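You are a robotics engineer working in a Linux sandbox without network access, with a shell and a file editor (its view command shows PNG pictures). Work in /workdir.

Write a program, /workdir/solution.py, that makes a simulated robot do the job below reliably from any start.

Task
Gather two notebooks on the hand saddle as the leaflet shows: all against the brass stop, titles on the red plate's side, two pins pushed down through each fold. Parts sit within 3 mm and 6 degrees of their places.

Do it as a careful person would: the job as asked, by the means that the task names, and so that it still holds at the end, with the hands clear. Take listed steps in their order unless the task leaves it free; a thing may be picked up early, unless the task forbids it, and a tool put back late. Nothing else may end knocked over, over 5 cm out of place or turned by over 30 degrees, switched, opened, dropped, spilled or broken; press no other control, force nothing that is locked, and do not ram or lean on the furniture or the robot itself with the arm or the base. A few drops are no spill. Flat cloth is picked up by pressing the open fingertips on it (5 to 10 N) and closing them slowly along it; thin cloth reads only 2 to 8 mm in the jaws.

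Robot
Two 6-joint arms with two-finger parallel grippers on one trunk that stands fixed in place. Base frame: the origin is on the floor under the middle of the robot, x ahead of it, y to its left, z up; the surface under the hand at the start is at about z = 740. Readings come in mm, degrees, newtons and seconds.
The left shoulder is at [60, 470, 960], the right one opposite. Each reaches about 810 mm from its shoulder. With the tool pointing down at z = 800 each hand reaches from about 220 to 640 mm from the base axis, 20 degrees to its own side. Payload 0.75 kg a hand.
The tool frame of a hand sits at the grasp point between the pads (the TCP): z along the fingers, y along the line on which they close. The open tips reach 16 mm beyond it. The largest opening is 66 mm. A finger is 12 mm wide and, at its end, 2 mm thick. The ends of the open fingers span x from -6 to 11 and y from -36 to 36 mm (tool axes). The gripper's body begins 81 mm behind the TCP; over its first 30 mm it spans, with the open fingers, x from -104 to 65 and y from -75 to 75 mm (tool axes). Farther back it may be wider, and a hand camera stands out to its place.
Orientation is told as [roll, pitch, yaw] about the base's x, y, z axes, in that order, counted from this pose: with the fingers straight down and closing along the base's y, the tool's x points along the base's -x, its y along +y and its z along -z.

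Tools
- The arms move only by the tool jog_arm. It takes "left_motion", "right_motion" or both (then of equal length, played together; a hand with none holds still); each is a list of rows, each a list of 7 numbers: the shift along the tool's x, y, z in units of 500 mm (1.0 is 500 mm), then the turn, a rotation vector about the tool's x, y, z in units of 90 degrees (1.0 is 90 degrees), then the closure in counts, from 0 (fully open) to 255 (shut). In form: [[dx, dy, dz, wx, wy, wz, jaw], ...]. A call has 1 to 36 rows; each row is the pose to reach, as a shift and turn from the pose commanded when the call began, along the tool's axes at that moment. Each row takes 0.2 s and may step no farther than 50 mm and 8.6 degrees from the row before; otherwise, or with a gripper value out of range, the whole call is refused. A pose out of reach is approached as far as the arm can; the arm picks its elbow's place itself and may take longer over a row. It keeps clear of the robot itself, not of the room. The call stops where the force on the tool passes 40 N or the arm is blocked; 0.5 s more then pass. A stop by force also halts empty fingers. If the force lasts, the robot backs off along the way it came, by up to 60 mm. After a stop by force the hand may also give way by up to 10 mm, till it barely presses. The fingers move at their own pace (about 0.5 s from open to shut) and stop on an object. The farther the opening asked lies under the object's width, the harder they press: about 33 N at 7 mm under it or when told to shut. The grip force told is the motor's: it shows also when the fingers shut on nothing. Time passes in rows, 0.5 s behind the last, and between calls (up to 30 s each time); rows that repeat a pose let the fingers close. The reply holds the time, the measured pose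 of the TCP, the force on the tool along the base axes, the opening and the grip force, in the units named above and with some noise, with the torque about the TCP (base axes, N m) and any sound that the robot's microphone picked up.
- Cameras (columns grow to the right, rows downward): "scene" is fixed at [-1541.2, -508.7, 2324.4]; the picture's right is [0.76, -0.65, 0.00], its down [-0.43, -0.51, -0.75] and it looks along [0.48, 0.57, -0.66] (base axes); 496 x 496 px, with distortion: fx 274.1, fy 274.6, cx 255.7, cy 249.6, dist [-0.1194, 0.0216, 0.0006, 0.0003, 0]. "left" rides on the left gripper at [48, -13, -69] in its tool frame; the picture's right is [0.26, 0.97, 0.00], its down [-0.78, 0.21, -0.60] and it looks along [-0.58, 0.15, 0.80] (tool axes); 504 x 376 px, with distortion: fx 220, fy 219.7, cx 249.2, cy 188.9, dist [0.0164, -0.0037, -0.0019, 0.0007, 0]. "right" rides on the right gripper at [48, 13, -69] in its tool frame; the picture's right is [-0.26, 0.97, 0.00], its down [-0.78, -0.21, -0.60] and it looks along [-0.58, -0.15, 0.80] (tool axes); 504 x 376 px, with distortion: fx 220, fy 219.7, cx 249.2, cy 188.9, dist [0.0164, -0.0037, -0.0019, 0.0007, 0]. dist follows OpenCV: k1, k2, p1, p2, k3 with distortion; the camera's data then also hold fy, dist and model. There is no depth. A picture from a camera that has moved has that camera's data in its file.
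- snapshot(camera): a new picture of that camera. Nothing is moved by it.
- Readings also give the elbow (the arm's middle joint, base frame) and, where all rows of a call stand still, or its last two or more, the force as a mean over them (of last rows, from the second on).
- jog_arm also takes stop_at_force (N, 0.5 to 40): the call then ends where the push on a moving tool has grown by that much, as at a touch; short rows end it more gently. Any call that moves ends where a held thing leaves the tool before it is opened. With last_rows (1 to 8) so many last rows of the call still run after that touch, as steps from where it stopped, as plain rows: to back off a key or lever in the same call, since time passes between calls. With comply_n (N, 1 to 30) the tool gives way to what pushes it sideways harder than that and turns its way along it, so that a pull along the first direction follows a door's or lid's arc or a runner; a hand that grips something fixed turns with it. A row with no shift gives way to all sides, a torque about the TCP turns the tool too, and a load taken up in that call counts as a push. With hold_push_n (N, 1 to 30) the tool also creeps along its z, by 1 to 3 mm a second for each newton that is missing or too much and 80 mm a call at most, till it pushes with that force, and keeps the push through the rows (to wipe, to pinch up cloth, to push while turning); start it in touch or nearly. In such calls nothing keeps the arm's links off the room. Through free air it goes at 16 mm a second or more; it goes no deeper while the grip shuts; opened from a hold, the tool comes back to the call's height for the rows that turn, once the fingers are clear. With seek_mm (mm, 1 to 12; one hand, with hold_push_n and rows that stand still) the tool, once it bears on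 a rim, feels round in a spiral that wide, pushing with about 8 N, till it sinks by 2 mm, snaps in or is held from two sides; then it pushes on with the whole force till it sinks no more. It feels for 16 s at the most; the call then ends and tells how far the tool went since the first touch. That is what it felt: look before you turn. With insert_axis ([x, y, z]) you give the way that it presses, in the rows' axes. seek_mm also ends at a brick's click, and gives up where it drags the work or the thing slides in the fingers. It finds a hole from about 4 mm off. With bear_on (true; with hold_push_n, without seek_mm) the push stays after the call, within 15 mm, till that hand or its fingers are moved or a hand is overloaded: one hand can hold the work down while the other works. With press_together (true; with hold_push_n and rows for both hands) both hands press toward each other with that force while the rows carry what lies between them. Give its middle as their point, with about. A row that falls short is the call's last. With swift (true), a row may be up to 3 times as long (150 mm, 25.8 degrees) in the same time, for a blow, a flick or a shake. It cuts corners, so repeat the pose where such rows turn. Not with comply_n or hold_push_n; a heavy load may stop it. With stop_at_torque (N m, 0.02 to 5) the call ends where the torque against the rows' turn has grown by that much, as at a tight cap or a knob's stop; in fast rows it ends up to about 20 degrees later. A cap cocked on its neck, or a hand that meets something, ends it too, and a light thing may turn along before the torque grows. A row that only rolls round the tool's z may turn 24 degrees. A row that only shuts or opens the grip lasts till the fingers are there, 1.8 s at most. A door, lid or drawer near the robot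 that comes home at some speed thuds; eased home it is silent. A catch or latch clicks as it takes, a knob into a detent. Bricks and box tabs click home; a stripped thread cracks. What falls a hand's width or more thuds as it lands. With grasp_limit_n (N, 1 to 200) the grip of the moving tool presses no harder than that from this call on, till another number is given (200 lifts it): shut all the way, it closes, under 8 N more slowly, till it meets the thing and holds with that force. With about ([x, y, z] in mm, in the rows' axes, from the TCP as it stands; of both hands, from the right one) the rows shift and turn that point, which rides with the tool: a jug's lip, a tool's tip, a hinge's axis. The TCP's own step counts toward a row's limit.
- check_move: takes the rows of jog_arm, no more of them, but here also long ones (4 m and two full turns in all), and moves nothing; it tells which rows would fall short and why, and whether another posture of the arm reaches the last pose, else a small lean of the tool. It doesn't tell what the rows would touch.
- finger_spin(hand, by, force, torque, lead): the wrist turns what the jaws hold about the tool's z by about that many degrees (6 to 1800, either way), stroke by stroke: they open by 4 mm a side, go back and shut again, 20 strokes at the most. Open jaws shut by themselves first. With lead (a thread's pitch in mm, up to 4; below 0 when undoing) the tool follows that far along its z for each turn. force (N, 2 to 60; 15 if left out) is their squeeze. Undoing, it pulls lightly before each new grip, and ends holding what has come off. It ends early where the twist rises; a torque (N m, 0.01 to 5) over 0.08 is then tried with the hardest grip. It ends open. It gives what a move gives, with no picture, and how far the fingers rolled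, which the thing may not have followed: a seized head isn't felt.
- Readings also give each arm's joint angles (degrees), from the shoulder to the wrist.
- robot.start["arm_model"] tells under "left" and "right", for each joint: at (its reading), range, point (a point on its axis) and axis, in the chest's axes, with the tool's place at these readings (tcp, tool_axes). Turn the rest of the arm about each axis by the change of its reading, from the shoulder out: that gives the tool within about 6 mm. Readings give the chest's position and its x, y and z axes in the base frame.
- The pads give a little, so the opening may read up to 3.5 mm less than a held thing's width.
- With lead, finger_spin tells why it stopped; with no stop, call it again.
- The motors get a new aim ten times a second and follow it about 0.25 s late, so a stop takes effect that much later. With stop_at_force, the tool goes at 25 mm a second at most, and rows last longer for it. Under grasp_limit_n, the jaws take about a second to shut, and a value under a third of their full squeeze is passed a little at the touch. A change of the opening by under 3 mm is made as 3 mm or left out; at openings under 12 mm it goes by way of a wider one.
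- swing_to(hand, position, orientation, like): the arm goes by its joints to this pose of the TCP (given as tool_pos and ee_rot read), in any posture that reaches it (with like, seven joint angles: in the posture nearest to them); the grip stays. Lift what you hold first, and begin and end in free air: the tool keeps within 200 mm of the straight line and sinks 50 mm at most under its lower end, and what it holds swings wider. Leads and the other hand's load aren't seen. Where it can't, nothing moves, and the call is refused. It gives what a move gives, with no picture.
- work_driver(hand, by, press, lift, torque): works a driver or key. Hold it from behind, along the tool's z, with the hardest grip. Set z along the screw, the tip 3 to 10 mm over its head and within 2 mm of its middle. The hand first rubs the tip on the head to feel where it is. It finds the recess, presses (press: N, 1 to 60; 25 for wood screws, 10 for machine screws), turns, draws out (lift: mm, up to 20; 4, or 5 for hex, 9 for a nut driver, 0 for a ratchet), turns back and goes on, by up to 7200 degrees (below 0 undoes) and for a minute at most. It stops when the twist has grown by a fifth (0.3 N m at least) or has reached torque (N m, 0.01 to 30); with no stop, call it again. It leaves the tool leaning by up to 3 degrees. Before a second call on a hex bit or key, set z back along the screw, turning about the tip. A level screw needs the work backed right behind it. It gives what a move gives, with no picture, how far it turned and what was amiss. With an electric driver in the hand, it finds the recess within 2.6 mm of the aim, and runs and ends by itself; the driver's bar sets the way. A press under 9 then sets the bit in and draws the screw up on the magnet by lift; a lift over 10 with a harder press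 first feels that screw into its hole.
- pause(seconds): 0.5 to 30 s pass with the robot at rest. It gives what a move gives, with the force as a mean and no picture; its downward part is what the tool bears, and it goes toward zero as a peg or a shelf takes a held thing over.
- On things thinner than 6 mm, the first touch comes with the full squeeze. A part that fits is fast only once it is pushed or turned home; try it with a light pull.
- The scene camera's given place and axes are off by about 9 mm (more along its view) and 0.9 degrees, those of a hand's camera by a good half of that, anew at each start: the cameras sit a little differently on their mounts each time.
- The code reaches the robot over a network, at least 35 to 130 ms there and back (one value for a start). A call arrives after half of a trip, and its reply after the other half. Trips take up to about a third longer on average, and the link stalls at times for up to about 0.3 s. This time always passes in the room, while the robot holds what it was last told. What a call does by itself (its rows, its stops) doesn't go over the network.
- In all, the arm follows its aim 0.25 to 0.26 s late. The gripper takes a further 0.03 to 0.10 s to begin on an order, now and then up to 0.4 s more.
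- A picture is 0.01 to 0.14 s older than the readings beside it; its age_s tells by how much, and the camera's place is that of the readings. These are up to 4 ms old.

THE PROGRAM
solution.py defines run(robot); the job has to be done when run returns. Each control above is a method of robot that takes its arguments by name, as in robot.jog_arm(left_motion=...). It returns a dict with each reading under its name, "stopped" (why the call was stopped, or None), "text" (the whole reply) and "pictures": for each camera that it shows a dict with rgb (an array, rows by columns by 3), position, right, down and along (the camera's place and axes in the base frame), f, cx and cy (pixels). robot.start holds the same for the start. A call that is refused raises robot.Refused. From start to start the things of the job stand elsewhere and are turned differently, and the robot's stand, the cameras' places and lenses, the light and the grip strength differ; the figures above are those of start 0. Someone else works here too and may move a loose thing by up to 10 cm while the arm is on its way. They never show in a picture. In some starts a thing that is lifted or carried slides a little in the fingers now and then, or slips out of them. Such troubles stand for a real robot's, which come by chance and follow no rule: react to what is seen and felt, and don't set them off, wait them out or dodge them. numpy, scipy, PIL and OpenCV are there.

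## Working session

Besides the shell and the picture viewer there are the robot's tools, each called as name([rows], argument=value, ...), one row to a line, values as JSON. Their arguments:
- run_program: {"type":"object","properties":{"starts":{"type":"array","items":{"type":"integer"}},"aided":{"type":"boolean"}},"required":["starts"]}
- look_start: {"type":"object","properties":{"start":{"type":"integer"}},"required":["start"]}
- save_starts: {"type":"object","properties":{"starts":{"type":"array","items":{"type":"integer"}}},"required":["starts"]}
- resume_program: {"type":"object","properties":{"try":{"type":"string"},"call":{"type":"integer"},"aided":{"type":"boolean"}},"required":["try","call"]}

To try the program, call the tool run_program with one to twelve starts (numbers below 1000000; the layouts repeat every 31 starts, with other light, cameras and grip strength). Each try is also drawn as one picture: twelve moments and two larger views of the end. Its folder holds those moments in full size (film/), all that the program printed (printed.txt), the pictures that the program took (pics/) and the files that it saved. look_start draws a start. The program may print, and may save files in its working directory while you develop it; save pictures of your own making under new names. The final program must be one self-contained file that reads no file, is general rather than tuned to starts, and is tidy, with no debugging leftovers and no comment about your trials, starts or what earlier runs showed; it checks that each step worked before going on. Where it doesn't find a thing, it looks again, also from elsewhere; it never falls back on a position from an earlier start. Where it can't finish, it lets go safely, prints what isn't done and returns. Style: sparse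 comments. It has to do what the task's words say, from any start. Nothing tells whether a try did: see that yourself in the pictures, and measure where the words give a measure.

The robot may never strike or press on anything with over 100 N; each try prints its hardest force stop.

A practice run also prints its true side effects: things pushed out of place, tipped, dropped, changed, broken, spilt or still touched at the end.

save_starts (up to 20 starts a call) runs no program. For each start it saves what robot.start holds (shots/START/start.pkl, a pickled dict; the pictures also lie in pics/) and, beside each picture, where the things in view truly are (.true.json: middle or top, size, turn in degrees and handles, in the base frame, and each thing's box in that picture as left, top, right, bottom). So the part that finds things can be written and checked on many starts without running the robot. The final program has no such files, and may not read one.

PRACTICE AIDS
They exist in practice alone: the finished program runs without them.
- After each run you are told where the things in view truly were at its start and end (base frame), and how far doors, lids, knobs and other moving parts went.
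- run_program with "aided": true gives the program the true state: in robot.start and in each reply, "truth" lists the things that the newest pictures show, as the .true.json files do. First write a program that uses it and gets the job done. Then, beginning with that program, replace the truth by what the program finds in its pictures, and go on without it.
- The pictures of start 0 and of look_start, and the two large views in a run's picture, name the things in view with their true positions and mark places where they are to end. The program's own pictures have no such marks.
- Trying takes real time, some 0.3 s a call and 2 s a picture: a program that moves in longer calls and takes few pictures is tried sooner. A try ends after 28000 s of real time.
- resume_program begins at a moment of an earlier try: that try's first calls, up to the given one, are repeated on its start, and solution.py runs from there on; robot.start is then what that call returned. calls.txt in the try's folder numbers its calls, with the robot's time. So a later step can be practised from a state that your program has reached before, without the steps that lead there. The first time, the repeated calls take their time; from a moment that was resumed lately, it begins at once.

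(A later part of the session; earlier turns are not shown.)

```bash
cd /workdir; cat src/b_vision.py | head -420
```

```text
# ---------------------------------------------------------------- pictures

GATED = {"red": 0.1, "white": 0.45, "yellow": 0.45, "blue": 0.45, "teal": 0.55, "purple": 0.45}
Marks = namedtuple("Marks", "owner points tangents share shaft colour")


def ramp(value, low, high):
    return np.clip((value - low) / (high - low), 0, 1)


class View:
    """An undistorted picture of a hand camera with the readings that belong to it."""

    def __init__(self, hand, picture, readings, openings):
        self.hand, self.readings, self.openings = hand, readings, openings
        self.f, self.centre = picture["f"], np.array([picture["cx"], picture["cy"]])
        rgb = np.asarray(picture["rgb"], np.float32)
        self.size = np.array(rgb.shape[1::-1])
        lens = np.array([[self.f, 0, picture["cx"]], [0, picture.get("fy", self.f), picture["cy"]], [0, 0, 1]])
        ideal = lens.copy()
        ideal[1, 1] = self.f
        maps = cv2.initUndistortRectifyMap(lens, np.array(picture.get("dist", np.zeros(5)), float), None, ideal,
                                           rgb.shape[1::-1], cv2.CV_32FC1)
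        self.image = np.clip(cv2.remap(rgb, *maps, cv2.INTER_CUBIC, borderMode=cv2.BORDER_REPLICATE), 0, 255)
        self.clear = np.zeros(rgb.shape[:2], np.uint8)
        self.clear[(maps[0] > 3) & (maps[0] < self.size[0] - 4) & (maps[1] > 3) & (maps[1] < self.size[1] - 4)] = 1
        self.clear[[0, -1]] = self.clear[:, [0, -1]] = 0
        soft = cv2.GaussianBlur(self.image, (0, 0), 1.0) + 8
        self.tone = 100 * np.log(np.dstack([soft[..., 0] / soft[..., 1], soft[..., 2] / soft[..., 1], soft.max(2)]))
        self.camera, self.wood, self.maps = None, None, {}

    def project(self, points, camera=None):
        camera = self.camera if camera is None else camera
        p = (points - camera[:3, 3]) @ camera[:3, :3]
        depth = p[..., 2:]
        return np.where(depth > 5, self.f * p[..., :2] / np.maximum(depth, 5) + self.centre, -1e4)

    def at(self, image, pixels):
        p = np.clip(pixels + 0.5, 0, self.size - 1).astype(int)
        return image[p[..., 1], p[..., 0]]

    def blank(self, pieces, margin):
        """Marks as hidden what convex pieces, given in the camera's frame, cover."""
        mask = np.zeros_like(self.clear)
        for p in (piece for piece in pieces if piece[:, 2].max() > 20):
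            pixels = self.f * p[:, :2] / np.maximum(p[:, 2:], 4) + self.centre
            cv2.fillConvexPoly(mask, cv2.convexHull(np.round(pixels).astype(np.int32)), 1)
        self.clear[cv2.dilate(mask, cv2.getStructuringElement(cv2.MORPH_ELLIPSE, (margin, margin))) > 0] = 0

    def mask_fingers(self, mount):
        self.blank([apply(inv(mount), piece) for piece in finger_hulls(self.openings[self.hand])], 9)

    def colour(self, name):
        """How well each pixel suits a colour (0 to 1), judged against the board's wood."""
        if name not in self.maps:
            self.maps[name] = self.rate(name).astype(np.float32)
        return self.maps[name]

    def rate(self, name):
        if isinstance(name, tuple):
            return np.max([self.colour(one) for one in name], 0)
        if name == "edge":
            soft = cv2.GaussianBlur(self.image, (0, 0), 1.0)
            slope = np.sqrt(sum(cv2.Sobel(soft, cv2.CV_32F, *d) ** 2 for d in ((1, 0), (0, 1))).sum(2)) / 8
            return cv2.GaussianBlur(ramp(slope, 3, 14), (0, 0), 1.0)
        if name == "line":
            soft = cv2.GaussianBlur(self.image, (0, 0), 0.8)
            return ramp(np.linalg.norm(soft - cv2.medianBlur(self.image.astype(np.uint8), 13), axis=2), 6, 36)
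        red, blue, light = np.moveaxis(self.tone - self.wood, -1, 0)
        return {
            "white": lambda: ramp(blue, 7, 13) * ramp(-blue, -33, -27) * ramp(red, -22, -16) * ramp(-red, -4, 0)
            * ramp(light, -55, -35),
            "yellow": lambda: ramp(-blue, 12, 22) * ramp(red, -16, -9) * ramp(light, -70, -45),
            "blue": lambda: ramp(blue, 21, 29) * ramp(-red, 14, 21) * ramp(red, -55, -43) * ramp(light, -70, -45),
            "teal": lambda: ramp(blue, 6, 13) * ramp(-red, 8, 26) * (1 - self.colour("blue") * ramp(light, -35, -20)),
            "purple": lambda: ramp(red, 3, 16) * ramp(blue, 2, 12) * (1 - self.colour("red")),
            "red": lambda: ramp(red, 30, 55) * ramp(red - blue, 25, 45),
            "label": lambda: ramp(blue, 5, 11) * ramp(red, -24, -17) * ramp(-red, -7, -1),
            "plate": lambda: ramp(red, 6, 14) * ramp(blue, -2, 5),
            "brass": lambda: ramp(-blue, 8, 22) * ramp(red, -2, 5),
            "steel": lambda: ramp(-light, 8, 20) * ramp(light, -85, -65) * ramp(red, -22, -15) * ramp(-red, -14, -7)
            * ramp(blue, -16, -8) * ramp(-blue, -28, -20),
        }[name]()

    def profile(self, image, pixels, normals, offsets, width=3.0):
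        along = np.c_[normals[:, 1], -normals[:, 0]]
        rows = pixels[:, None] + offsets[None, :, None] * normals[:, None]
        strips = [(rows + k * along[:, None]).astype(np.float32) for k in np.linspace(-width, width, 5)]
        return np.mean([cv2.remap(image, s[..., 0], s[..., 1], cv2.INTER_CUBIC, borderMode=cv2.BORDER_REPLICATE)
                        for s in strips], 0)

    def contrast(self, pixels, normals, reach, marks=None):
        """Edge strength along each normal, and how well the colours on both sides suit the mark."""
        offsets = np.arange(-np.ceil(reach) - 6, np.ceil(reach) + 6.1, 0.5)
        slope = 2 * gaussian_filter1d(self.profile(self.image, pixels, normals, offsets), 1.2, 1, 1, mode="nearest")
        g = np.linalg.norm(slope, axis=2)
        gate = np.ones_like(g)
        if marks is None:
            return offsets, g, gate
        for k in np.flatnonzero(marks.shaft):
            half = int(np.clip(round(2 * SHAFT_RADIUS * self.f / np.linalg.norm(marks.points[k] - self.camera[:3, 3])), 3, 8))
            g[k] = 1.5 * np.sqrt(np.maximum(-(np.roll(slope[k], half, 0) * np.roll(slope[k], -half, 0)).sum(1), 0))
        for colour, floor in GATED.items():
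            rows = (marks.colour == colour) & ~marks.shaft
            if rows.any():
                shown = self.profile(self.colour(colour), pixels[rows], normals[rows], offsets)
                gate[rows] = floor + (1 - floor) * ramp(np.abs(np.roll(shown, 5, 1) - np.roll(shown, -5, 1)), 0.1, 0.6)
        return offsets, g, gate

    def find_edges(self, pixels, normals, reach, marks=None):
        """Offset (px) along each normal to the likeliest edge, and a weight for it."""
        reach = np.broadcast_to(reach, len(pixels))[:, None]
        offsets, g, gate = self.contrast(pixels, normals, reach.max(), marks)
        mid, near = g[:, 1:-1], offsets[1:-1]
        peaks = (mid > g[:, :-2]) & (mid >= g[:, 2:]) & (mid > 3) & (np.abs(near) <= reach + 0.5)
        merit = peaks * np.minimum(mid, 25) * gate[:, 1:-1] * np.exp(-0.5 * (near / (0.6 * reach)) ** 2)
        i, k = merit.argmax(1) + 1, np.arange(len(pixels))
        a, b, c = g[k, i - 1], g[k, i], g[k, i + 1]
        found = merit.max(1) > 0
        offset = offsets[i] + 0.25 * (a - c) / np.minimum(a - 2 * b + c, -1e-6)
        return np.where(found, offset, 0), found * np.minimum(b / 12, 1) * gate[k, i]

    def normals(self, points, tangents, camera=None):
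        step = unit(self.project(points + 0.3 * tangents, camera) - self.project(points, camera))
        return np.c_[-step[:, 1], step[:, 0]]


def fit_mount(views, given):
    """The camera's pose in the tool's frame, from the outline of the open fingers."""
    view = View.__new__(View)
    view.__dict__.update(views[0].__dict__, image=np.max([v.image for v in views], 0))
    points, tangents, inner = finger_outline(OPEN)
    normals = view.normals(points, tangents, given)
    normals *= np.sign(((view.project(points, given) - view.project(inner, given)) * normals).sum(1))[:, None]
    light = cv2.GaussianBlur(np.clip(view.image.max(2), 50, 110), (0, 0), 1.5)

    def score(tries):
        pixels = view.project(points - tries[:, None], given)
        return (view.at(light, pixels + 3 * normals) - view.at(light, pixels - 3 * normals)).mean(1)

    def mount(x):
        return pose(twist(x)[:3, :3] @ given[:3, :3], given[:3, 3] + x[3:])

    x = np.r_[0, 0, 0, climb(score, np.zeros(3), np.full(3, 9.0), 8, 3000)[0]]
    prior = np.array([6, 6, 6, 1e-3, 1e-3, 1e-3])
    for reach in (5, 3, 2, 2):
        pixels = view.project(points, mount(x))
        offset, weight = view.find_edges(pixels, normals, reach)
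        jac = np.array([((view.project(points, mount(x + d * 0.01)) - pixels) * normals).sum(1) * 100
                        for d in np.eye(6)]).T
        step = np.zeros(6)
        for _ in range(5):
            w = 4 * weight / (1 + ((offset - jac @ step) / (0.2 * reach)) ** 2)
            step = np.linalg.solve(jac.T @ (jac * w[:, None]) + np.diag(prior), jac.T @ (w * offset) - prior * x)
        x += step
    return mount(x)


# ---------------------------------------------------------------- the scene

class Thing:
    def __init__(self, kind, colour, local, parent, index):
        self.kind, self.colour, self.local, self.parent, self.index = kind, colour, local, parent, index
        self.shape = SHAPES[kind]
        self.tracked, self.facing, self.score, self.origin = kind != "pin", 0.0, 0.0, local
        self.support, self.samples = 0.0, 0
        self.block, self.stray = None, False

    def __repr__(self):
        return f"{self.colour} {self.kind}"


class Scene:
    """Kalman filter over the errors of both arms and the poses of all things."""

    # joint zeros, sag under load, the shoulder's place, the tool's place, and a rest that changes with the posture
    ARM_SPREAD = np.r_[1.5, 1, 1, 2.5, 1.5, 2.5, 0.15, 0.3, 0.4, 0.3, 0.3, 0.3, 3, 3, 3, 0.3, 0.3, 0.3, 0.8, 0.8, 0.8,
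                       0.15, 0.15, 0.15, 0.7, 0.7, 0.7]

    def __init__(self, stock):
        n = len(self.ARM_SPREAD)
        self.index = {hand: np.arange(n) + k * n for k, hand in enumerate(HANDS)}
        self.things = [Thing(kind, colour, shift(x=-3000), None, 2 * n + 6 * k + np.arange(6))
                       for k, (kind, colour) in enumerate(stock)]
        self.readings, self.openings, self.seen_at, self.mounts, self.wood = {}, {}, {}, {}, {}
        self.reset()

    def reset(self):
        self.errors = {hand: np.zeros(len(self.ARM_SPREAD)) for hand in HANDS}
        self.cov = np.diag(np.r_[self.ARM_SPREAD, self.ARM_SPREAD, np.zeros(6 * len(self.things))] ** 2)

    def put(self, thing, local, spread, parent=None):
        thing.local, thing.parent = local, parent
        self.cov[thing.index] = self.cov[:, thing.index] = 0
        self.loosen(thing, spread)

    def turn_round(self, thing):
        flip = np.array([-1, -1, 1, -1, -1, 1])
        thing.local, thing.facing = thing.local @ turn(2, 180), -thing.facing
        self.cov[thing.index] *= flip[:, None]
        self.cov[:, thing.index] *= flip

    def loosen(self, thing, spread):
        """Adds doubt about a thing's turn and shift; a held thing turns about the fingertips."""
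        lever = np.eye(6)
        if thing.parent in HANDS:
            lever[3:, :3] = np.radians(np.cross(apply(inv(thing.local), TIP), np.eye(3))).T
        self.cov[np.ix_(thing.index, thing.index)] += (lever * np.square(spread)) @ lever.T

    def tool(self, hand, q=None, errors=None):
        q = self.readings[hand] if q is None else q
        e = self.errors[hand] if errors is None else errors
        true = q + e[:6]
        true[[1, 2, 4]] += e[6:9] * gravity_load(hand, q)[[1, 2, 4]]
        base = shift(*shoulder(hand))
        return base @ twist(e[9:15]) @ inv(base) @ forward(hand, true) @ twist(e[15:21] + e[21:27])

    def tool_jacobian(self, hand):
        back, e = inv(self.tool(hand)), self.errors[hand]
        return np.array([untwist(back @ self.tool(hand, errors=e + d * 0.01)) * 100 for d in np.eye(len(e))]).T

    def joints_for(self, hand, goal):
        """The readings at which the tool truly has this pose."""
        aim = goal
        for _ in range(4):
            aim = aim @ inv(self.tool(hand, joints(hand, aim))) @ goal
        return joints(hand, aim)

    def frame(self, of):
        if of is None:
            return np.eye(4)
        return self.tool(of) if of in HANDS else self.frame(of.parent) @ of.local

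    def aim(self, view):
        self.readings.update(view.readings)
        view.camera = self.tool(view.hand) @ self.mounts[view.hand]

    def nudge(self, x):
        for hand in HANDS:
            self.errors[hand] = self.errors[hand] + x[self.index[hand]]
        for thing in self.things:
            thing.local = thing.local @ twist(x[thing.index])

    def triangles(self, without=()):
        return np.concatenate([apply(self.frame(t), t.shape.triangles) for t in self.things if t not in without])

    def mask_hand(self, view, hand):
        """Blanks what the other hand covers in a view."""
        self.aim(view)
        tool = self.tool(hand)
        view.blank([apply(inv(view.camera) @ tool, piece) for piece in finger_hulls(self.openings[hand]) + BODY_BOXES], 5)

    def masked(self, view, things):
        """A copy of a view in which these things are blanked."""
        view = copy.copy(view)
        view.clear = view.clear.copy()
        view.blank([apply(inv(view.camera) @ self.frame(t), t.shape.edges.reshape(-1, 3)) for t in things], 5)
        return view

    def solids(self, without=()):
        """Poses and convex hulls of all that the hands must keep clear of."""
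        things = [t for t in self.things if t not in without]
        return ([(self.frame(t), h) for t in things for h in t.shape.hulls]
                + [(t.block, PIN_BLOCK) for t in self.things if t.block is not None]
                + [(self.frame(self.things[0]), h) for h in AROUND_BOARD] + [(np.eye(4), h) for h in ROBOT + [TABLE]])

    def visible(self, view, points, without=()):
        ok = view.at(view.clear, view.project(points)) > 0
        ok[ok] = ~hidden(view.camera[:3, 3], points[ok], self.triangles(without))
        return ok

    def outline(self, view, things):
        """Evenly spaced visible marks on the things' edges and along the pins' shafts."""
        parts = [np.zeros((0, 9))]
        for number, thing in enumerate(things):
            shape, frame, pin = thing.shape, self.frame(thing), thing.kind == "pin"
            sight = apply(inv(frame), view.camera[:3, 3]) - shape.edges.mean(1)
            a, b = (sight * shape.face_a).sum(1) > 0, (sight * shape.face_b).sum(1) > 0
            edges = [(edge, False) for edge in shape.edges[(a != b) | (a & b & shape.crease)]]
            if pin:
                standing_in_block = thing.parent is None and frame[2, 2] > 0.9
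                edges.append(([(0, 0, -PIN_HEAD - 1), (0, 0, -34 if standing_in_block else 3 - PIN_LENGTH)], True))
            for edge, shaft in edges:
                start, end = apply(frame, edge)
                length = np.linalg.norm(end - start)
                if length < (1 if pin else 5):
                    continue
                line = np.linspace(start, end, int(length / 4) + 3)
                pixels = view.project(line)
                inside = ((pixels > -20) & (pixels < view.size + 20)).all(1)
                if inside.sum() < 2:
                    continue
                run = np.r_[0, np.cumsum(np.linalg.norm(np.diff(pixels[inside], axis=0), axis=1))]
                count = max(int((run[-1] - 4) / (4 if pin else 7)), int(pin))
                if count < 1:
                    continue
                spots = 2 + (np.arange(count) + 0.5) * (run[-1] - 4) / count
                points = np.array([np.interp(spots, run, c) for c in line[inside].T]).T
                parts.append(np.c_[points, np.tile(np.r_[(end - start) / length, number, 1 / (1 + count / 12), shaft], (count, 1))])
        rows = np.concatenate(parts)
        rows = rows[self.visible(view, rows[:, :3])]
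        owner = rows[:, 6].astype(int)
        return Marks(owner, rows[:, :3], rows[:, 3:6], rows[:, 7], rows[:, 8] > 0, np.array([t.colour for t in things])[owner])

    def jacobian(self, view, things, owner, points, normals, arms):
        """Change of each point's picture along its normal with every unknown."""
        p = apply(inv(view.camera), points)
        slope = np.c_[normals, -(normals * p[:, :2]).sum(1) / p[:, 2]] * view.f / p[:, 2:] @ view.camera[:3, :3].T
        jac = np.zeros((len(points), len(self.cov)))

        def add(of, rows, sign):
            m = self.frame(of)
            block = sign * np.c_[np.radians(np.cross(points[rows] - m[:3, 3], slope[rows])) @ m[:3, :3],
                                 slope[rows] @ m[:3, :3]]
            if of in HANDS:
                jac[np.ix_(rows, self.index[of])] += block @ arms[of]
            else:
                jac[np.ix_(rows, of.index)] += block

        add(view.hand, np.arange(len(points)), -1)
        for number, of in enumerate(things):
            while of is not None:
                add(of, np.flatnonzero(owner == number), 1)
                of = None if of in HANDS else of.parent
        return jac, p[:, 2]

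    def coarse_step(self, view, pixels, normals, jac, marks):
        """Draws from the present uncertainty till the model lies on strong edges."""
        values, vectors = np.linalg.eigh(self.cov)
        root = vectors * np.sqrt(np.maximum(values, 0))
        u, s, vt = np.linalg.svd(jac @ root, full_matrices=False)
        k = int(np.clip((s > 0.4 * np.sqrt(len(pixels))).sum(), 1, 14))
        offsets, g, gate = view.contrast(pixels, normals, 30, marks)
        g = gaussian_filter1d(np.minimum(g, 12) * gate, 2.2, 1) * marks.share[:, None]
        rows = np.arange(len(pixels))

        def score(tries):
            columns = np.round(2 * (tries @ (u[:, :k] * s[:k]).T - offsets[0])).astype(int)
            return g[rows, np.clip(columns, 0, len(offsets) - 1)].sum(1) - 4 * (tries ** 2).sum(1)

        return root @ vt[:k].T @ climb(score, np.zeros(k), np.ones(k), 10, 1500)[0]

    def observe(self, view, without=()):
        """Corrects the unknowns by the things at rest in a picture."""
        self.mask_hand(view, HANDS[view.hand == "left"])
        self.judge_light(view)
        for hand in HANDS:
            self.forget_posture(hand)
        things, saddle = [t for t in self.things if t.tracked and t.parent not in HANDS and t not in without], self.things[1]
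        before = self.state()
        self.fit(view, things)
        if saddle in things and saddle.samples >= 30 and saddle.support < 0.7:
            first, support = self.state(), saddle.support
            self.restore(before)
            self.loosen(saddle, (0.1, 0.1, 1, 4, 2, 0.2))
            self.fit(view, things)
            note("refit", round(support, 2), round(saddle.support, 2), saddle.samples, untwist(inv(first[2][1]["local"]) @ saddle.local)[2:5]) if saddle.support > support + 0.15 else 0
            if saddle.support < support + 0.15:
                self.restore(first)
                self.aim(view)

    def track(self, view, thing, spread, others=()):
        """Fits one thing that may have shifted by spread or more; a fold also at other offsets along its ridge."""
        before, start, results = self.state(), thing.local, []

        def attempt(scale, along=0.0):
            self.restore(before)
            thing.local = thing.local @ shift(along)
            self.loosen(thing, scale * np.array(spread) + (0, 0, 0, 3 * bool(along), 0, 0))
            self.fit(view, [thing])
            ends = self.end_contrast(view, thing) if thing.kind in FOLDS else 1
            merit = thing.support + 0.8 * ends - 0.04 * scale - 0.08 * bool(along)
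            thing.support = min(thing.support, ends + 0.2)
            results.append((merit, self.state()))
            return thing.support > 0.85 and ends > 0.9

        if not attempt(1) and not attempt(3) and thing.kind in FOLDS:
            self.restore(results[0][1])
            fitted = (inv(start) @ thing.local)[0, 3]
            self.aim(view)
            others = [fitted + self.overshoot(view, thing), *others]
        for along in others:
            if abs(along) > 3:
                attempt(1, along)
        self.restore(max(results, key=lambda result: result[0])[1])
        self.aim(view)
        note("OVERSHOOT", (inv(start) @ thing.local)[0, 3]) if np.argmax([r[0] for r in results]) > 1 else 0

    def end_contrast(self, view, fold):
        """How far the two sides of a fold's fitted ends differ; those of a printed line do not."""
        marks = self.outline(view, [fold])
        ends = np.abs(marks.tangents @ self.frame(fold)[:3, 0]) < 0.5
        if not ends.any():
            return 0.85
        points = marks.points[ends]
        sides = view.profile(view.image, view.project(points), view.normals(points, marks.tangents[ends]), np.array([-4.5, 4.5]))
        return (ramp(np.linalg.norm(sides[:, 0] - sides[:, 1], axis=1), 8, 30).sum() + 3.4) / (ends.sum() + 4)

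    def overshoot(self, view, fold):
        """How far along the ridge a fold's colour ends from its fitted ends."""
        frame, offsets, merit = self.frame(fold), np.arange(-66, 67, 2.0), 0
        eye = apply(inv(frame), view.camera[:3, 3])
        for end in (-1, 1):
            rim = leaf_points([end * FOLD_LENGTH / 2], np.arange(4, 84, 6))
            rim = rim[np.sign(rim[:, 1]) * eye[1] + (eye[2] - FOLD_HEIGHT) * SLOPE > 8]
            points = apply(frame, rim + offsets[:, None, None] * (1, 0, 0))
            seen = self.visible(view, points.reshape(-1, 3), [fold]).reshape(points.shape[:2])
            shown = np.where(seen, view.at(view.colour(fold.colour), view.project(points)), np.nan)
            merit += end * np.nansum([np.roll(shown, k, 0) - np.roll(shown, -k, 0) for k in (1, 2, 3)], (0, 2))[3:-3]
        return offsets[3 + merit.argmax()] * (merit.max() > 3)

    def state(self):
        return dict(self.errors), self.cov.copy(), [dict(vars(thing)) for thing in self.things]

    def restore(self, state):
        self.errors, self.cov = dict(state[0]), state[1].copy()
        for thing, values in zip(self.things, state[2]):
            vars(thing).update(values)
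```

```bash
cd /workdir; sed -n 420,700p src/b_vision.py
```

```text
    def fit(self, view, things):
        arms = {hand: self.tool_jacobian(hand) for hand in HANDS}
        x, cov = np.zeros(len(self.cov)), self.cov
        for thing in things:
            thing.support, thing.samples = 0.0, 0
        for limit in (None, 7, 4, 2.5, 2):
            self.aim(view)
            marks = self.outline(view, things)
            if len(marks.points) < 6:
                break
            pixels, normals = view.project(marks.points), view.normals(marks.points, marks.tangents)
            jac, depth = self.jacobian(view, things, marks.owner, marks.points, normals, arms)
            doubt = np.sqrt(((jac @ self.cov) * jac).sum(1))
            if limit is None:
                if np.percentile(doubt, 90) > 1.8:
                    x = self.coarse_step(view, pixels, normals, jac, marks)
                    self.nudge(x)
                continue
            reach = np.clip(3 * doubt, 2, limit)
            offset, weight = view.find_edges(pixels, normals, reach, marks)
            noise = 0.3 ** 2 + (0.2 * view.f / depth) ** 2
            wanted, new = offset + jac @ x, x
            for k in range(6):
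                miss = wanted - jac @ new
                w = weight * marks.share / noise / (1 + miss ** 2 / np.maximum(noise * 1.5, (reach / (2 + k)) ** 2)) ** 2
                gain = np.eye(len(x)) + self.cov @ (jac.T @ (jac * w[:, None]))
                new = np.linalg.solve(gain, self.cov @ (jac.T @ (w * wanted)))
            cov = np.linalg.solve(gain, self.cov)
            self.nudge(new - x)
            x = new
            good = (weight > 0.2) & (np.abs(wanted - jac @ x) < 0.4 + 1.2 * np.sqrt(noise))
            for number, thing in enumerate(things):
                own = marks.owner == number
                thing.samples, thing.support = own.sum(), good[own].sum() / max(own.sum(), 1)
        self.cov = (cov + cov.T) / 2
        self.aim(view)

    def forget_posture(self, hand):
        q, rest = self.readings[hand], self.index[hand][21:]
        keep = 0.97 * np.exp(-np.abs(q - self.seen_at.get(hand, q)).max() / 25)
        self.seen_at[hand] = q
        self.errors[hand] = self.errors[hand] * np.r_[np.ones(21), np.full(6, keep)]
        self.cov[rest] *= keep
        self.cov[:, rest] *= keep
        self.cov[rest, rest] += (1 - keep ** 2) * self.ARM_SPREAD[21:] ** 2

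    def judge_light(self, view):
        points = apply(self.frame(self.things[0]), grid(np.arange(-405, 406, 15), np.arange(-145, 146, 15), [0]))
        tones = view.at(view.tone, view.project(points[self.visible(view, points)]))
        tones = tones[wooden(tones)]
        if len(tones) > 40:
            self.wood[view.hand] = np.r_[np.median(tones[:, :2], 0), np.percentile(tones[:, 2], 60)]
        view.wood, view.maps = self.wood.get(view.hand, np.array([10.0, -21, 528])), {}

    def colour_share(self, view, thing, points, colour):
        """Mean suitability of the visible ones among a thing's points, and their share."""
        points = apply(self.frame(thing), points)
        seen = points[self.visible(view, points)]
        return (view.at(view.colour(colour), view.project(seen)).mean() if len(seen) else 0.0), len(seen) / len(points)

    def shaft_outside(self, view, x, depth):
        """Whether a pin's shaft shows in front of the cover, down to this depth under the hole at x."""
        frame = self.frame(self.things[1]) @ shift(x, 0, HOLE_Z - FOLD_HEIGHT)
        eye, points = apply(inv(frame), view.camera[:3, 3]), leaf_points([0], np.linspace(5, np.clip(depth, 6, 16), 8))
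        pixels = view.project(apply(frame, points[points[:, 1] * eye[1] > 0]))
        across = unit(pixels[-1] - pixels[0])[::-1] * (-1, 1) * view.f / np.linalg.norm(eye - points[0])
        pixels = pixels + np.arange(-11, 11.1, 0.5)[:, None, None] * across
        hue = np.where(view.at(view.clear, pixels), view.at(view.tone[..., 0], pixels), np.nan)
        left, right = np.nan_to_num(hue[6:-6] - hue[:-12]), np.nan_to_num(hue[6:-6] - hue[12:])
        streak = np.median(np.minimum(abs(left), abs(right)) * (left * right > 0), 1).max()
        note("outside", streak.round()) if streak > 17 else 0
        return streak > 27

    def judge_facing(self, view, thing):
        """Adds to the evidence that the title or the red plate lies on the thing's -y side."""
        if thing.kind == "saddle":
            points, normal, colour = grid(np.arange(-138, -55, 4), (-44, -48, -52), [12.7]), (0, 0, 1), "plate"
        else:
            points, normal, colour = leaf_points(np.arange(35, 57, 3), np.arange(18, 54, 5)), (0, -0.94, 0.34), "label"
            points = points[points[:, 1] < 0] - (0, 0.5, 0)
        for sign, side in ((1, np.eye(4)), (-1, turn(2, 180))):
            sight = apply(inv(self.frame(thing) @ side), view.camera[:3, 3]) - points.mean(0)
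            clarity = min(max(unit(sight) @ normal - 0.15, 0) * 600 / np.linalg.norm(sight), 1)
            shown, share = self.colour_share(view, thing, apply(side, points), colour)
            thing.facing += sign * clarity * share * np.clip((shown - 0.3) / 0.3, -0.7, 1)


# ---------------------------------------------------------------- finding things

def leaf_points(xs, depths):
    """Points on both outer faces of a fold, by their depth under the ridge."""
    g = grid(xs, (-1, 1), depths)
    return np.c_[g[:, 0], g[:, 1] * (1.1 + g[:, 2] * SLOPE), FOLD_HEIGHT - g[:, 2]]


def template(kind, colour):
    """Groups of points with the colour that they should show and their weight."""
    if kind == "saddle":
        g = grid((-145, -100, -55, 55, 100, 145), (-1, 1), (15, 60, 100))
        stop = grid([0], (-1, 1), (8, 35, 60, 85, 110))
        rim = np.r_[grid(np.linspace(-150, 150, 9), [0], [RIDGE_Z]), grid(np.linspace(-150, 150, 7), (-55, 55), [5]),
                    grid((-165, 165), (-35, 0, 35), [5])]
        return [(np.c_[g[:, 0], g[:, 1] * g[:, 2] * SLOPE, RIDGE_Z - g[:, 2]], "steel", 0.6),
                (np.c_[stop[:, 0], stop[:, 1] * (2 + stop[:, 2] * SLOPE), 144 - stop[:, 2]], "brass", 0.8),
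                (rim, "edge", 0.6)]
    if kind == "pin":
        head = np.array([(0, 0, -2), (0, 0, -8), (0, 0, -14), (4, 0, -8), (-4, 0, -8), (0, 4, -8), (0, -4, -8)], float)
        return [(head, "red", 1.6), (np.c_[ring(24, 6), np.full(6, -8)], "red", -0.6)]
    rim = np.r_[leaf_points((-70, 70), (15, 43, 70)), leaf_points((-50, -17, 17, 50), [FOLD_HEIGHT]),
                grid((-50, -17, 17, 50), [0], [FOLD_HEIGHT])]
    beyond = np.r_[leaf_points((-84, 84), (10, 45, 80)), grid((-50, 0, 50), [0], [FOLD_HEIGHT + 22])]
    return [(leaf_points((-64, -32, 0, 32, 64), (7, 43, 79)), colour, 1.3), (rim, "edge", 0.7), (beyond, colour, -0.5)]


def rests(tries, z):
    """Rotations and positions for rows of x, y, yaw and, if given, roll, pitch and rise."""
    full = np.pad(tries, ((0, 0), (0, 6 - tries.shape[1])))
    return Rotation.from_euler("ZYX", full[:, [2, 4, 3]], degrees=True).as_matrix(), np.c_[full[:, :2], z + full[:, 5]]


def match(views, groups, rots, places):
    total = 0
    for points, colour, weight in groups:
        world = (points @ rots.transpose(0, 2, 1) + places[:, None]).astype(np.float32)
        seen, shown = 0, 0
        for view in views:
            pixels = view.project(world, view.camera.astype(np.float32))
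            clear = view.at(view.clear, pixels)
            seen, shown = seen + clear.sum(1), shown + (clear * view.at(view.colour(colour), pixels)).sum(1)
        total = total + weight * shown / (seen + 0.25 * len(points))
    return total


def refine(views, groups, first, z, spread, tilts):
    """Score and pose of the best match near a first guess of x, y and yaw."""
    def score(tries):
        return match(views, groups, *rests(tries, z))

    best, top = climb(score, first, (spread, spread, 6), 5, 200)
    if tilts:
        tilted, higher = climb(score, np.r_[best, 0, 0, -2], (5, 5, 3, 7, 4, 3), 9, 300)
        best, top = (tilted, higher) if higher > top + 0.06 else (best, top)
    rots, places = rests(best[None], z)
    return top, pose(rots[0], places[0])


def search(views, kind, colour, centre, count, z=BOARD_Z):
    """Likely poses of a thing round the board's centre, each with its score (about 1.5 when right)."""
    groups = template(kind, colour)
    step, apart = (5, 25) if kind == "pin" else (12, 55)
    spots = grid(*[np.arange(c - e, c + e + 1, step) for c, e in zip(centre, (290, 560))])
    probe = {"pin": groups[:1], "saddle": groups[1:2]}.get(kind, [(grid([0], [0], (25, 50, 75)), colour, 1)])
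    merit = match(views, probe, *rests(np.c_[spots, np.zeros(len(spots))], z))
    spots = spots[np.argsort(-merit)[:220 * count]]
    yaws = [0] if kind == "pin" else np.arange(0, 180, 12)
    tries = np.c_[np.repeat(spots, len(yaws), 0), np.tile(yaws, len(spots))]
    merit, found = match(views, groups, *rests(tries, z)), []
    for _ in range(count + 2):
        first = tries[merit.argmax()]
        merit[np.linalg.norm(tries[:, :2] - first[:2], axis=1) < apart] = -9
        found.append(refine(views, groups, first, z, 0.6 * step, kind in FOLDS))
    return found


def stray_heads(views, centre, count):
    """Scores and poses of pin heads at any height."""
    groups, found = template("pin", "red"), []
    for z in np.arange(TABLE_Z + 14, BOARD_Z + 215, 14):
        for top, m in distinct(search(views, "pin", "red", centre, count, z), 18):
            if top > 0.5:
                place, top = climb(lambda tries: match(views, groups, np.eye(3)[None], tries), m[:3, 3], np.full(3, 5.0), 5, 150)
                found.append((top, shift(*place)))
    return found


def pin_poses(views, head):
    """The likeliest poses of a pin whose head is at about this place."""
    shaft = grid([0], [0], np.linspace(3 - PIN_LENGTH, -PIN_HEAD - 4, 10))
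    groups = [(points + (0, 0, PIN_HEAD / 2), colour, weight) for points, colour, weight in (
        (np.concatenate([np.c_[ring(5, 6), np.full(6, z)] for z in (-1.5, 1.5 - PIN_HEAD)]), "red", 1.5),
        (np.concatenate([np.c_[ring(11, 6), np.full(6, z)] for z in (3, -3 - PIN_HEAD)]), "red", -1),
        (shaft, "line", 1.5))]

    def frames(tries):
        return Rotation.from_euler("ZY", tries[:, 3:], degrees=True).as_matrix(), tries[:, :3]

    def score(tries):
        return match(views, groups, *frames(tries))

    ways = grid(np.arange(0, 360, 4), np.arange(3, 92, 4))
    head = climb(lambda tries: score(np.c_[tries, np.zeros((len(tries), 2))]), head, np.full(3, 4.0), 6, 300)[0]
    tries = np.c_[np.tile(head, (len(ways), 1)), ways]
    merit, axes, poses = score(tries), frames(tries)[0][:, :, 2], []
    for _ in range(4):
        first = merit.argmax()
        merit[axes @ axes[first] > 0.9] = -9
        best, top = climb(score, tries[first], (1.5, 1.5, 1.5, 3, 3), 7, 300)
        poses.append((top, pose(frames(best[None])[0][0], best[:3]) @ shift(z=PIN_HEAD / 2)))
    return sorted(poses, key=lambda item: -item[0])


def distinct(found, apart):
    kept = []
    for top, m in sorted(found, key=lambda item: -item[0]):
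        if all(np.linalg.norm(m[:2, 3] - other[:2, 3]) > apart for _, other in kept):
            kept.append((top, m))
    return kept


def wooden(tones):
    return (tones[..., 0] > -4) & (tones[..., 0] < 26) & (tones[..., 1] > -40) & (tones[..., 1] < -6) & (tones[..., 2] > 450)


def board_border(view, hue):
    """Rays through the pixels where bright wood of this hue meets the green table."""
    red, blue, light = np.moveaxis(view.tone, -1, 0)
    wood = wooden(view.tone) & (np.abs(red - hue[0]) < 7) & (blue - hue[1] < 6.5) & (blue - hue[1] > -12)
    table = (red < -9) & (red > -36) & (blue > -32) & (blue < -4) & (light > 370)
    wood, table = (cv2.dilate(light * cv2.erode((m & (view.clear > 0)).astype(np.uint8), np.ones((5, 5))), np.ones((9, 9)))
                   for m in (wood, table))
    pixels = np.argwhere((table > 0) & (wood > table + 15) & (view.clear > 0))[::12, ::-1]
    return unit(np.c_[pixels - view.centre, np.full(len(pixels), view.f)])


def find_board(scene, views):
    """The board's pose; also sets a first guess of the joint zeros."""
    hues = {}
    for hand in HANDS:
        tones = np.concatenate([view.tone[wooden(view.tone) & (view.clear > 0)] for view in views if view.hand == hand])
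        expect(len(tones) > 1000, "the board is not in sight")
        hues[hand] = np.median(tones[tones[:, 2] > np.median(tones[:, 2])], 0)
    borders = [board_border(view, hues[view.hand]) for view in views]
    outward = np.array([(1, 0, 0), (0, 1, 0), (-1, 0, 0), (0, -1, 0)], float)
    half = np.array([420.0, 160, 420, 160])

    def misses(x):
        for k, hand in enumerate(HANDS):
            scene.errors[hand][:6] = x[3 + 6 * k:9 + 6 * k]
        back, parts = inv(standing(*x[:3])), []
        for view, rays in zip(views, borders):
            scene.aim(view)
            camera = back @ view.camera
            eye, rays = camera[:3, 3], rays @ camera[:3, :3].T
            ground = eye + rays * (eye[2] / np.maximum(-rays[:, 2:], 0.1))
            side = (ground @ outward.T - half).argmax(1)
            edge = outward * half[:, None] - np.outer(outward @ eye > half, (0, 0, BOARD_Z - TABLE_Z))
            planes = unit(np.cross(edge - eye, np.cross(outward, (0, 0, 1))))
            parts.append(view.f * (rays * planes[side]).sum(1))
        return np.concatenate(parts)

    def cost(x, scale):
        m = misses(x) / scale
        return np.r_[m / np.sqrt(1 + m ** 2), 1.5 * x[3:] / np.tile(scene.ARM_SPREAD[:6], 2)]

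    best = None
    for place in ((470, 20), (540, 90), (430, -50)):
        x = np.r_[place, -90, np.zeros(12)]
        for scale in (40, 15, 6, 3):
            fit = least_squares(cost, x, args=(scale,), x_scale=np.r_[8, 8, np.ones(13)], max_nfev=12)
            x = fit.x
        best = fit if best is None or fit.cost < best.cost else best
        if np.mean(np.abs(misses(best.x)) < 4) > 0.8:
            break
    return standing(*best.x[:3])
```

```bash
cd /workdir; cat src/c_motion.py
```

```text
# ---------------------------------------------------------------- moving

def box_points(corners):
    low, high = corners.min(0), corners.max(0)
    points = grid(*[np.linspace(a, b, int(np.ceil((b - a) / 24)) + 1) for a, b in zip(low, high)])
    return points[((points == low) | (points == high)).any(1)]


BODY = np.concatenate([box_points(box) for box in BODY_BOXES])
HAND_HULLS = [hull(box) for box in BODY_BOXES] + [hull(np.concatenate(finger_hulls(36)))]
FOREARM_HULL = hull(grid((-45, 45), (-45, 45), (-40, FOREARM)))
ASTRAY = np.array([9, 9, 9, 35, 35, 35])
PIN_AXIS = grid([0], [0], np.linspace(-PIN_LENGTH, 0, 5))
FOLD_RIM = np.concatenate([leaf_points(np.linspace(-70, 70, 8), (0, 43, 86)), leaf_points((-70, 70), (21, 65))])


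def finger_points(opening, count=9):
    pieces = finger_hulls(opening)
    blades = [piece[:4] + t * (piece[4:] - piece[:4]) for piece in pieces[::2] for t in np.linspace(0, 1, count)]
    return np.concatenate(blades + pieces[1::2])


def arm_points(hand, tool):
    """Points along the forearm's underside."""
    _, elbow, wrist, _ = links(hand, joints(hand, tool))
    return np.linspace(elbow[:3, 3], wrist[:3, 3], 8) - (0, 0, 40)


def arm_solids(hand, tool):
    return [(tool, h) for h in HAND_HULLS] + [(links(hand, joints(hand, tool))[1], FOREARM_HULL)]


class Obstacles:
    def __init__(self, solids):
        planes = [np.c_[h[:, :3] @ m[:3, :3].T, h[:, 3] - h[:, :3] @ m[:3, :3].T @ m[:3, 3]] for m, h in solids]
        self.starts = np.cumsum([0] + [len(p) for p in planes[:-1]])
        self.planes = np.concatenate(planes)

    def each(self, points):
        return np.maximum.reduceat(points @ self.planes[:, :3].T + self.planes[:, 3], self.starts, 1)

    def distance(self, points):
        """Least distance to any of the solids; those far from the points' middle are passed over."""
        middle = points.mean(0)
        rough = self.each(middle[None])[0]
        near = np.flatnonzero(rough < rough.min() + np.linalg.norm(points - middle, axis=1).max())
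        ends = np.r_[self.starts[1:], len(self.planes)]
        return min((self.planes[a:b, :3] @ points.T + self.planes[a:b, 3:]).max(0).min()
                   for a, b in zip(self.starts[near], ends[near]))


def drawn_in(hand, path):
    """The poses, shifted toward the shoulder as far as the arm's reach and its wrist demand."""
    path = np.array(path)
    for _ in range(60):
        far = (stretch(hand, path) > REACH + 2.5) | (joints(hand, path)[:, 4] > JOINT_HIGH[4] - 3)
        far[[0, -1]] = False
        if not far.any():
            break
        path[far, :3, 3] -= 3 * unit(wrist_offset(hand, path[far]) * (1, 1, 0))
    return path


def arc(hand, start, goal, bulge, long_way):
    """Poses on a bowed arc about the shoulder, with the tool turning about the vertical."""
    centre = shoulder(hand) * (1, 1, 0)
    a, b = (np.array([np.hypot(*p[:2]), np.arctan2(p[1], p[0]), p[2]]) for p in (start[:3, 3] - centre, goal[:3, 3] - centre))
    change = goal[:3, :3] @ start[:3, :3].T
    yaw = np.degrees(np.arctan2(change[1, 0] - change[0, 1], change[0, 0] + change[1, 1]))
    yaw -= np.copysign(360, yaw) * long_way
    rest = Rotation.from_matrix(turn(2, -yaw)[:3, :3] @ change).as_rotvec()
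    length = np.linalg.norm(goal[:3, 3] - start[:3, 3]) + 2 * abs(bulge)
    t = np.linspace(0, 1, int(max(length / 15, abs(yaw) / 5, np.linalg.norm(rest) * 15)) + 2)[:, None]
    radius, angle, z = (a + t * (b - a) + np.sin(np.pi * t) * (bulge, 0, 0)).T
    path = np.tile(np.eye(4), (len(t), 1, 1))
    path[:, :3, :3] = (Rotation.from_euler("z", t * yaw, degrees=True) * Rotation.from_rotvec(t * rest)).as_matrix() @ start[:3, :3]
    path[:, :3, 3] = centre + np.c_[radius * np.cos(angle), radius * np.sin(angle), z]
    return list(path)


def by_joints(hand, start, goal):
    ends = joints(hand, drawn_in(hand, [start, start, goal, goal])[1:3])
    return [forward(hand, q) for q in np.linspace(*ends, int(np.abs(ends[1] - ends[0]).max() / 3) + 2)]


def passage(hand, start, goal, points, obstacles):
    """Poses that lead up, over and down to the goal, as low and as straight as is safe."""
    def room(m):
        return obstacles.distance(np.r_[apply(m, points), arm_points(hand, m)])

    goal = within_reach(hand, goal)
    least, lowest = np.minimum([room(start) - 2, room(goal) - 2], 8), max(min(start[2, 3], goal[2, 3]), 820)
    ways = [(rise / 40 + extra, lowest + rise, shape) for rise in np.arange(0, max(1101 - lowest, 1), 20)
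            for extra, shape in ((0, (0, 0)), (1, (-50, 0)), (1.5, (45, 0)), (2, (-110, 0)), (3, (0, 1)), (4, (-70, 1)), (12, None))]
    best = (np.inf, None)
    for cost, height, shape in sorted(ways, key=lambda way: way[0]):
        if cost >= best[0]:
            break
        ends = [raised(m, max(height - m[2, 3], 0)) for m in (start, goal)]
        over = arc(hand, *ends, *shape) if shape else by_joints(hand, *ends)
        legs = line(start, ends[0])[:-1], over, line(ends[1], goal)[1:]
        path = drawn_in(hand, sum(legs, []))
        q = joints(hand, path)
        cost += 40 * (np.abs(np.diff(q, axis=0)).max() > 25 or ((q < JOINT_LOW) | (q > JOINT_HIGH))[1:-1].any())
        wanted = np.repeat((least[0], 22, least[1]), [len(leg) for leg in legs])
        for k in np.argsort(np.arange(len(path)) % 5, kind="stable"):
            if cost < best[0]:
                cost += (max(wanted[k] - room(path[k]), 0) / 9) ** 2
        best = min(best, (cost, path), key=lambda way: way[0])
    note("passage", round(best[0], 1), best[1][:, 2, 3].max().round(), len(best[1])) if best[0] > 6 else 0
    return list(best[1])


def line(start, goal):
    step = untwist(inv(start) @ goal)
    count = int(max(np.linalg.norm(step[3:]) / 8, np.linalg.norm(step[:3]) / 3)) + 2
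    return [blend(start, goal, t) for t in np.linspace(0, 1, count)]


def raised(m, height):
    return shift(z=height) @ m


class Arm:
    """One arm. Its joints rest within a band of friction round their command, so commands lead by that much."""

    SAG = np.array([0, 0.16, 0.14, 0, 0.3, 0])
    BAND, BAND_LOAD = np.array([0.19, 0.1, 0.18, 0.18, 0.3, 0.18]), np.array([0, 0.11, 0.035, 0, 0, 0])

    def __init__(self, robot, scene, hand):
        self.robot, self.scene, self.hand = robot, scene, hand
        self.nominal_mount = inv(read_pose(robot.start, hand)) @ camera_pose(robot.start["pictures"][hand])
        self.command, self.bias, self.jaw, self.held, self.width = None, np.zeros(6), 0, None, 0.0
        self.read(robot.start)

    def read(self, reply):
        self.reply = reply
        for hand in HANDS:
            self.scene.readings[hand] = joints(hand, read_pose(reply, hand))
            self.scene.openings[hand] = reply[hand + "_opening"]
        return reply

    @property
    def q(self):
        return self.scene.readings[self.hand]

    @property
    def tool(self):
        return self.scene.tool(self.hand)

    @property
    def opening(self):
        return self.scene.openings[self.hand]

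    @property
    def holds(self):
        return self.jaw == 255 and self.opening >= self.width / 2 - 0.3

    @property
    def force(self):
        return np.array(self.reply[self.hand + "_wrist_force"])

    def friction(self, q):
        """Middle and half width of the band in which reading minus command lies."""
        load = gravity_load(self.hand, q)
        return self.SAG * load + self.bias, self.BAND + self.BAND_LOAD * np.abs(load)

    def snap(self):
        picture = self.robot.snapshot(camera=self.hand)["pictures"][self.hand]
        self.scene.readings[self.hand] = joints(self.hand, camera_pose(picture) @ inv(self.nominal_mount))
        view = View(self.hand, picture, dict(self.scene.readings), dict(self.scene.openings))
        if self.hand in self.scene.mounts:
            view.mask_fingers(self.scene.mounts[self.hand])
        return view

    def swing(self, m):
        angles = Rotation.from_matrix((m @ inv(DOWN))[:3, :3]).as_euler("xyz", degrees=True)
        q = joints(self.hand, m)
        self.read(self.robot.swing_to(hand=self.hand, position=m[:3, 3].tolist(), orientation=angles.tolist(),
                                      like=np.insert(q, 2, 0).tolist()))
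        self.command = q

    def settle(self):
        """Puts the command to where the arm is, so that it is known again and presses on nothing."""
        self.command = self.q - self.friction(self.q)[0]
        with suppress(self.robot.Refused):
            self.swing(forward(self.hand, self.command))

    def play(self, commands, **options):
        """Sends joint commands as rows; tells whether they all ran."""
        poses = [forward(self.hand, self.command)]
        for m in (forward(self.hand, q) for q in commands):
            last, step = poses[-1], untwist(inv(poses[-1]) @ m)
            count = int(max(np.linalg.norm(step[:3]) / 8, np.linalg.norm(step[3:]) / 46)) + 1
            poses += [blend(last, m, (k + 1) / count) for k in range(count)]
        for first in range(0, len(poses) - 1, 36):
            part = poses[first:first + 37]
            steps = [untwist(inv(part[0]) @ m) for m in part[1:]]
            rows = [(s[3:] / 500).tolist() + (s[:3] / 90).tolist() + [self.jaw] for s in steps]
            self.read(self.robot.jog_arm(**{self.hand + "_motion": rows}, **options))
            stopped = self.reply["stopped"] or ""
            astray = np.abs(untwist(inv(forward(self.hand, self.q)) @ part[-1]) / ASTRAY).max() > 1
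            if stopped or astray:
                note("ASTRAY", self.q, commands[-1]) if not stopped else 0
                self.width = np.inf if "left the tool" in stopped else self.width
                for thing in self.scene.things[:2] if "force" in stopped else ():
                    self.scene.loosen(thing, (0, 0, 0.7, 3, 3, 0))
                self.settle()
                return False
        self.command = commands[-1]
        return True

    def follow(self, path, speed=1.0, free=True, **options):
        """Moves through true tool poses; speed 1 is about 130 mm or 33 degrees a second."""
        track = np.array([self.q] + [self.scene.joints_for(self.hand, within_reach(self.hand, m)) for m in path[1:]])
        steps = [untwist(inv(a) @ b) for a, b in zip(path, path[1:])]
        run = np.r_[0, np.cumsum([max(np.linalg.norm(s[3:]) / 26, np.linalg.norm(s[:3]) / 6.5) + 1e-6 for s in steps])]
        count = int(run[-1] / speed) + 2
        ease = np.linspace(0, 1, count + 1)
        ease -= np.sin(2 * np.pi * ease) / (2 * np.pi) * min(0.6, 3 / count)
        track = np.array([np.interp(ease * run[-1], run, column) for column in track.T]).T
        way, mark, commands = np.zeros(6), self.q.copy(), []
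        middle, band = self.friction(self.q)
        lead = np.clip((self.command - self.q + middle) / band, -1, 1)
        for q in track[1:]:
            moved = np.abs(q - mark) > 0.06
            way[moved] = lead[moved] = np.sign(q - mark)[moved]
            mark[moved] = q[moved]
            middle, band = self.friction(q)
            commands.append(q - middle + band * lead)
        before = self.q
        if not self.play(commands + commands[-1:], **options):
            return False
        if free and stretch(self.hand, path[-1]) < 590:
            self.bias += np.where((np.abs(self.q - before) > 1) & (way != 0), 0.25 * (self.q - track[-1]), 0)
        return True

    def go(self, goal, speed=1.0, **options):
        return self.follow(line(self.tool, goal), speed, **options)

    def step(self, change, urge):
        """Turns the joints by small angles and leaves the command in the middle of their friction."""
        target = self.q + change
        middle, band = self.friction(target)
        done = self.play([target - middle + (band + urge) * np.sign(change)] * 3 + [target - middle])
        self.bias += done * ((np.arange(6) != 1) | (change != 0)) * 0.2 * np.clip(self.q - target, -0.4, 0.4)
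        return done

    def trim(self, goal, point=TIP, tolerance=(1.0, 1.0, 2.5), tries=4, axes=np.eye(3)):
        """Small joint steps that bring a point of the tool to its goal, within a tolerance along each of the axes."""
        scale = np.r_[1.6 / np.array(tolerance), np.full(3, 0.6), 0.4]

        def error(q):
            m = self.scene.tool(self.hand, q)
            return scale * np.r_[axes @ (apply(m, point) - apply(goal, point)),
                                 Rotation.from_matrix(m[:3, :3] @ goal[:3, :3].T).as_rotvec(degrees=True),
                                 max(stretch(self.hand, forward(self.hand, q)) - STEADY_REACH - 2, 0)]

        urge = np.zeros(6)
        for _ in range(tries):
            before, wanted = self.q, -error(self.q)
            miss = wanted[:3] / scale[:3]
            if np.linalg.norm(miss[:2] / tolerance[:2]) < 1 and abs(miss[2]) < tolerance[2]:
                break
            jac = np.array([error(self.q + d * 0.01) + wanted for d in np.eye(6)]).T * 100
            used = np.array([1, abs(miss[2]) > max(3.3, tolerance[2]), 1, 1, 1, 1], float)
            for _ in range(2):
                change = used * np.linalg.solve((jac * used).T @ (jac * used) + np.eye(6), (jac * used).T @ wanted)
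                used *= np.abs(change) > 0.04
            if not self.step(change * used, urge):
                break
            stuck = (self.q - before)[1] * np.sign(change[1]) < 0.4 * abs(change[1])
            urge[1] = (urge[1] + 0.15) * (stuck and used[1])

    def sink_axes(self, place):
        """Rows of axes at a place; turning the shoulder alone moves a point there along the third."""
        out = unit(place - shoulder(self.hand))
        across = unit(np.cross((0, 0, 1), out))
        return np.array([out, across, np.cross(out, across)])

    def sink(self, depth):
        """Lowers the tool by the shoulder alone, the steadiest way to go straight down at the shoulder's height."""
        lever = np.linalg.norm((self.tool[:3, 3] - shoulder(self.hand))[:2])
        middle, band = self.friction(self.q)
        command = self.q - middle
        command[1] += band[1] + np.degrees(depth / lever)
        return self.play([command] * 2)

    def open_to(self, opening):
        """Sets the opening for the next move."""
        self.jaw = int(round(255 * (1 - opening / OPEN)))

    def grip(self, opening, force=None):
        self.open_to(opening)
        self.play([self.command] * (7 if force else 3), **({"grasp_limit_n": force} if force else {}))

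    def points(self):
        """The hand and what it holds, in the tool's frame."""
        parts = [BODY, finger_points(self.opening)]
        if self.held:
            parts.append(apply(self.held.local, PIN_AXIS if self.held.kind == "pin" else FOLD_RIM))
        return np.concatenate(parts)

    def travel(self, goal, speed=1.0):
        other = HANDS[self.hand == "left"]
        obstacles = Obstacles(self.scene.solids([self.held]) + arm_solids(other, self.scene.tool(other)))
        expect(self.follow(passage(self.hand, self.tool, goal, self.points(), obstacles), speed),
               f"the {self.hand} arm was stopped on its way")
```

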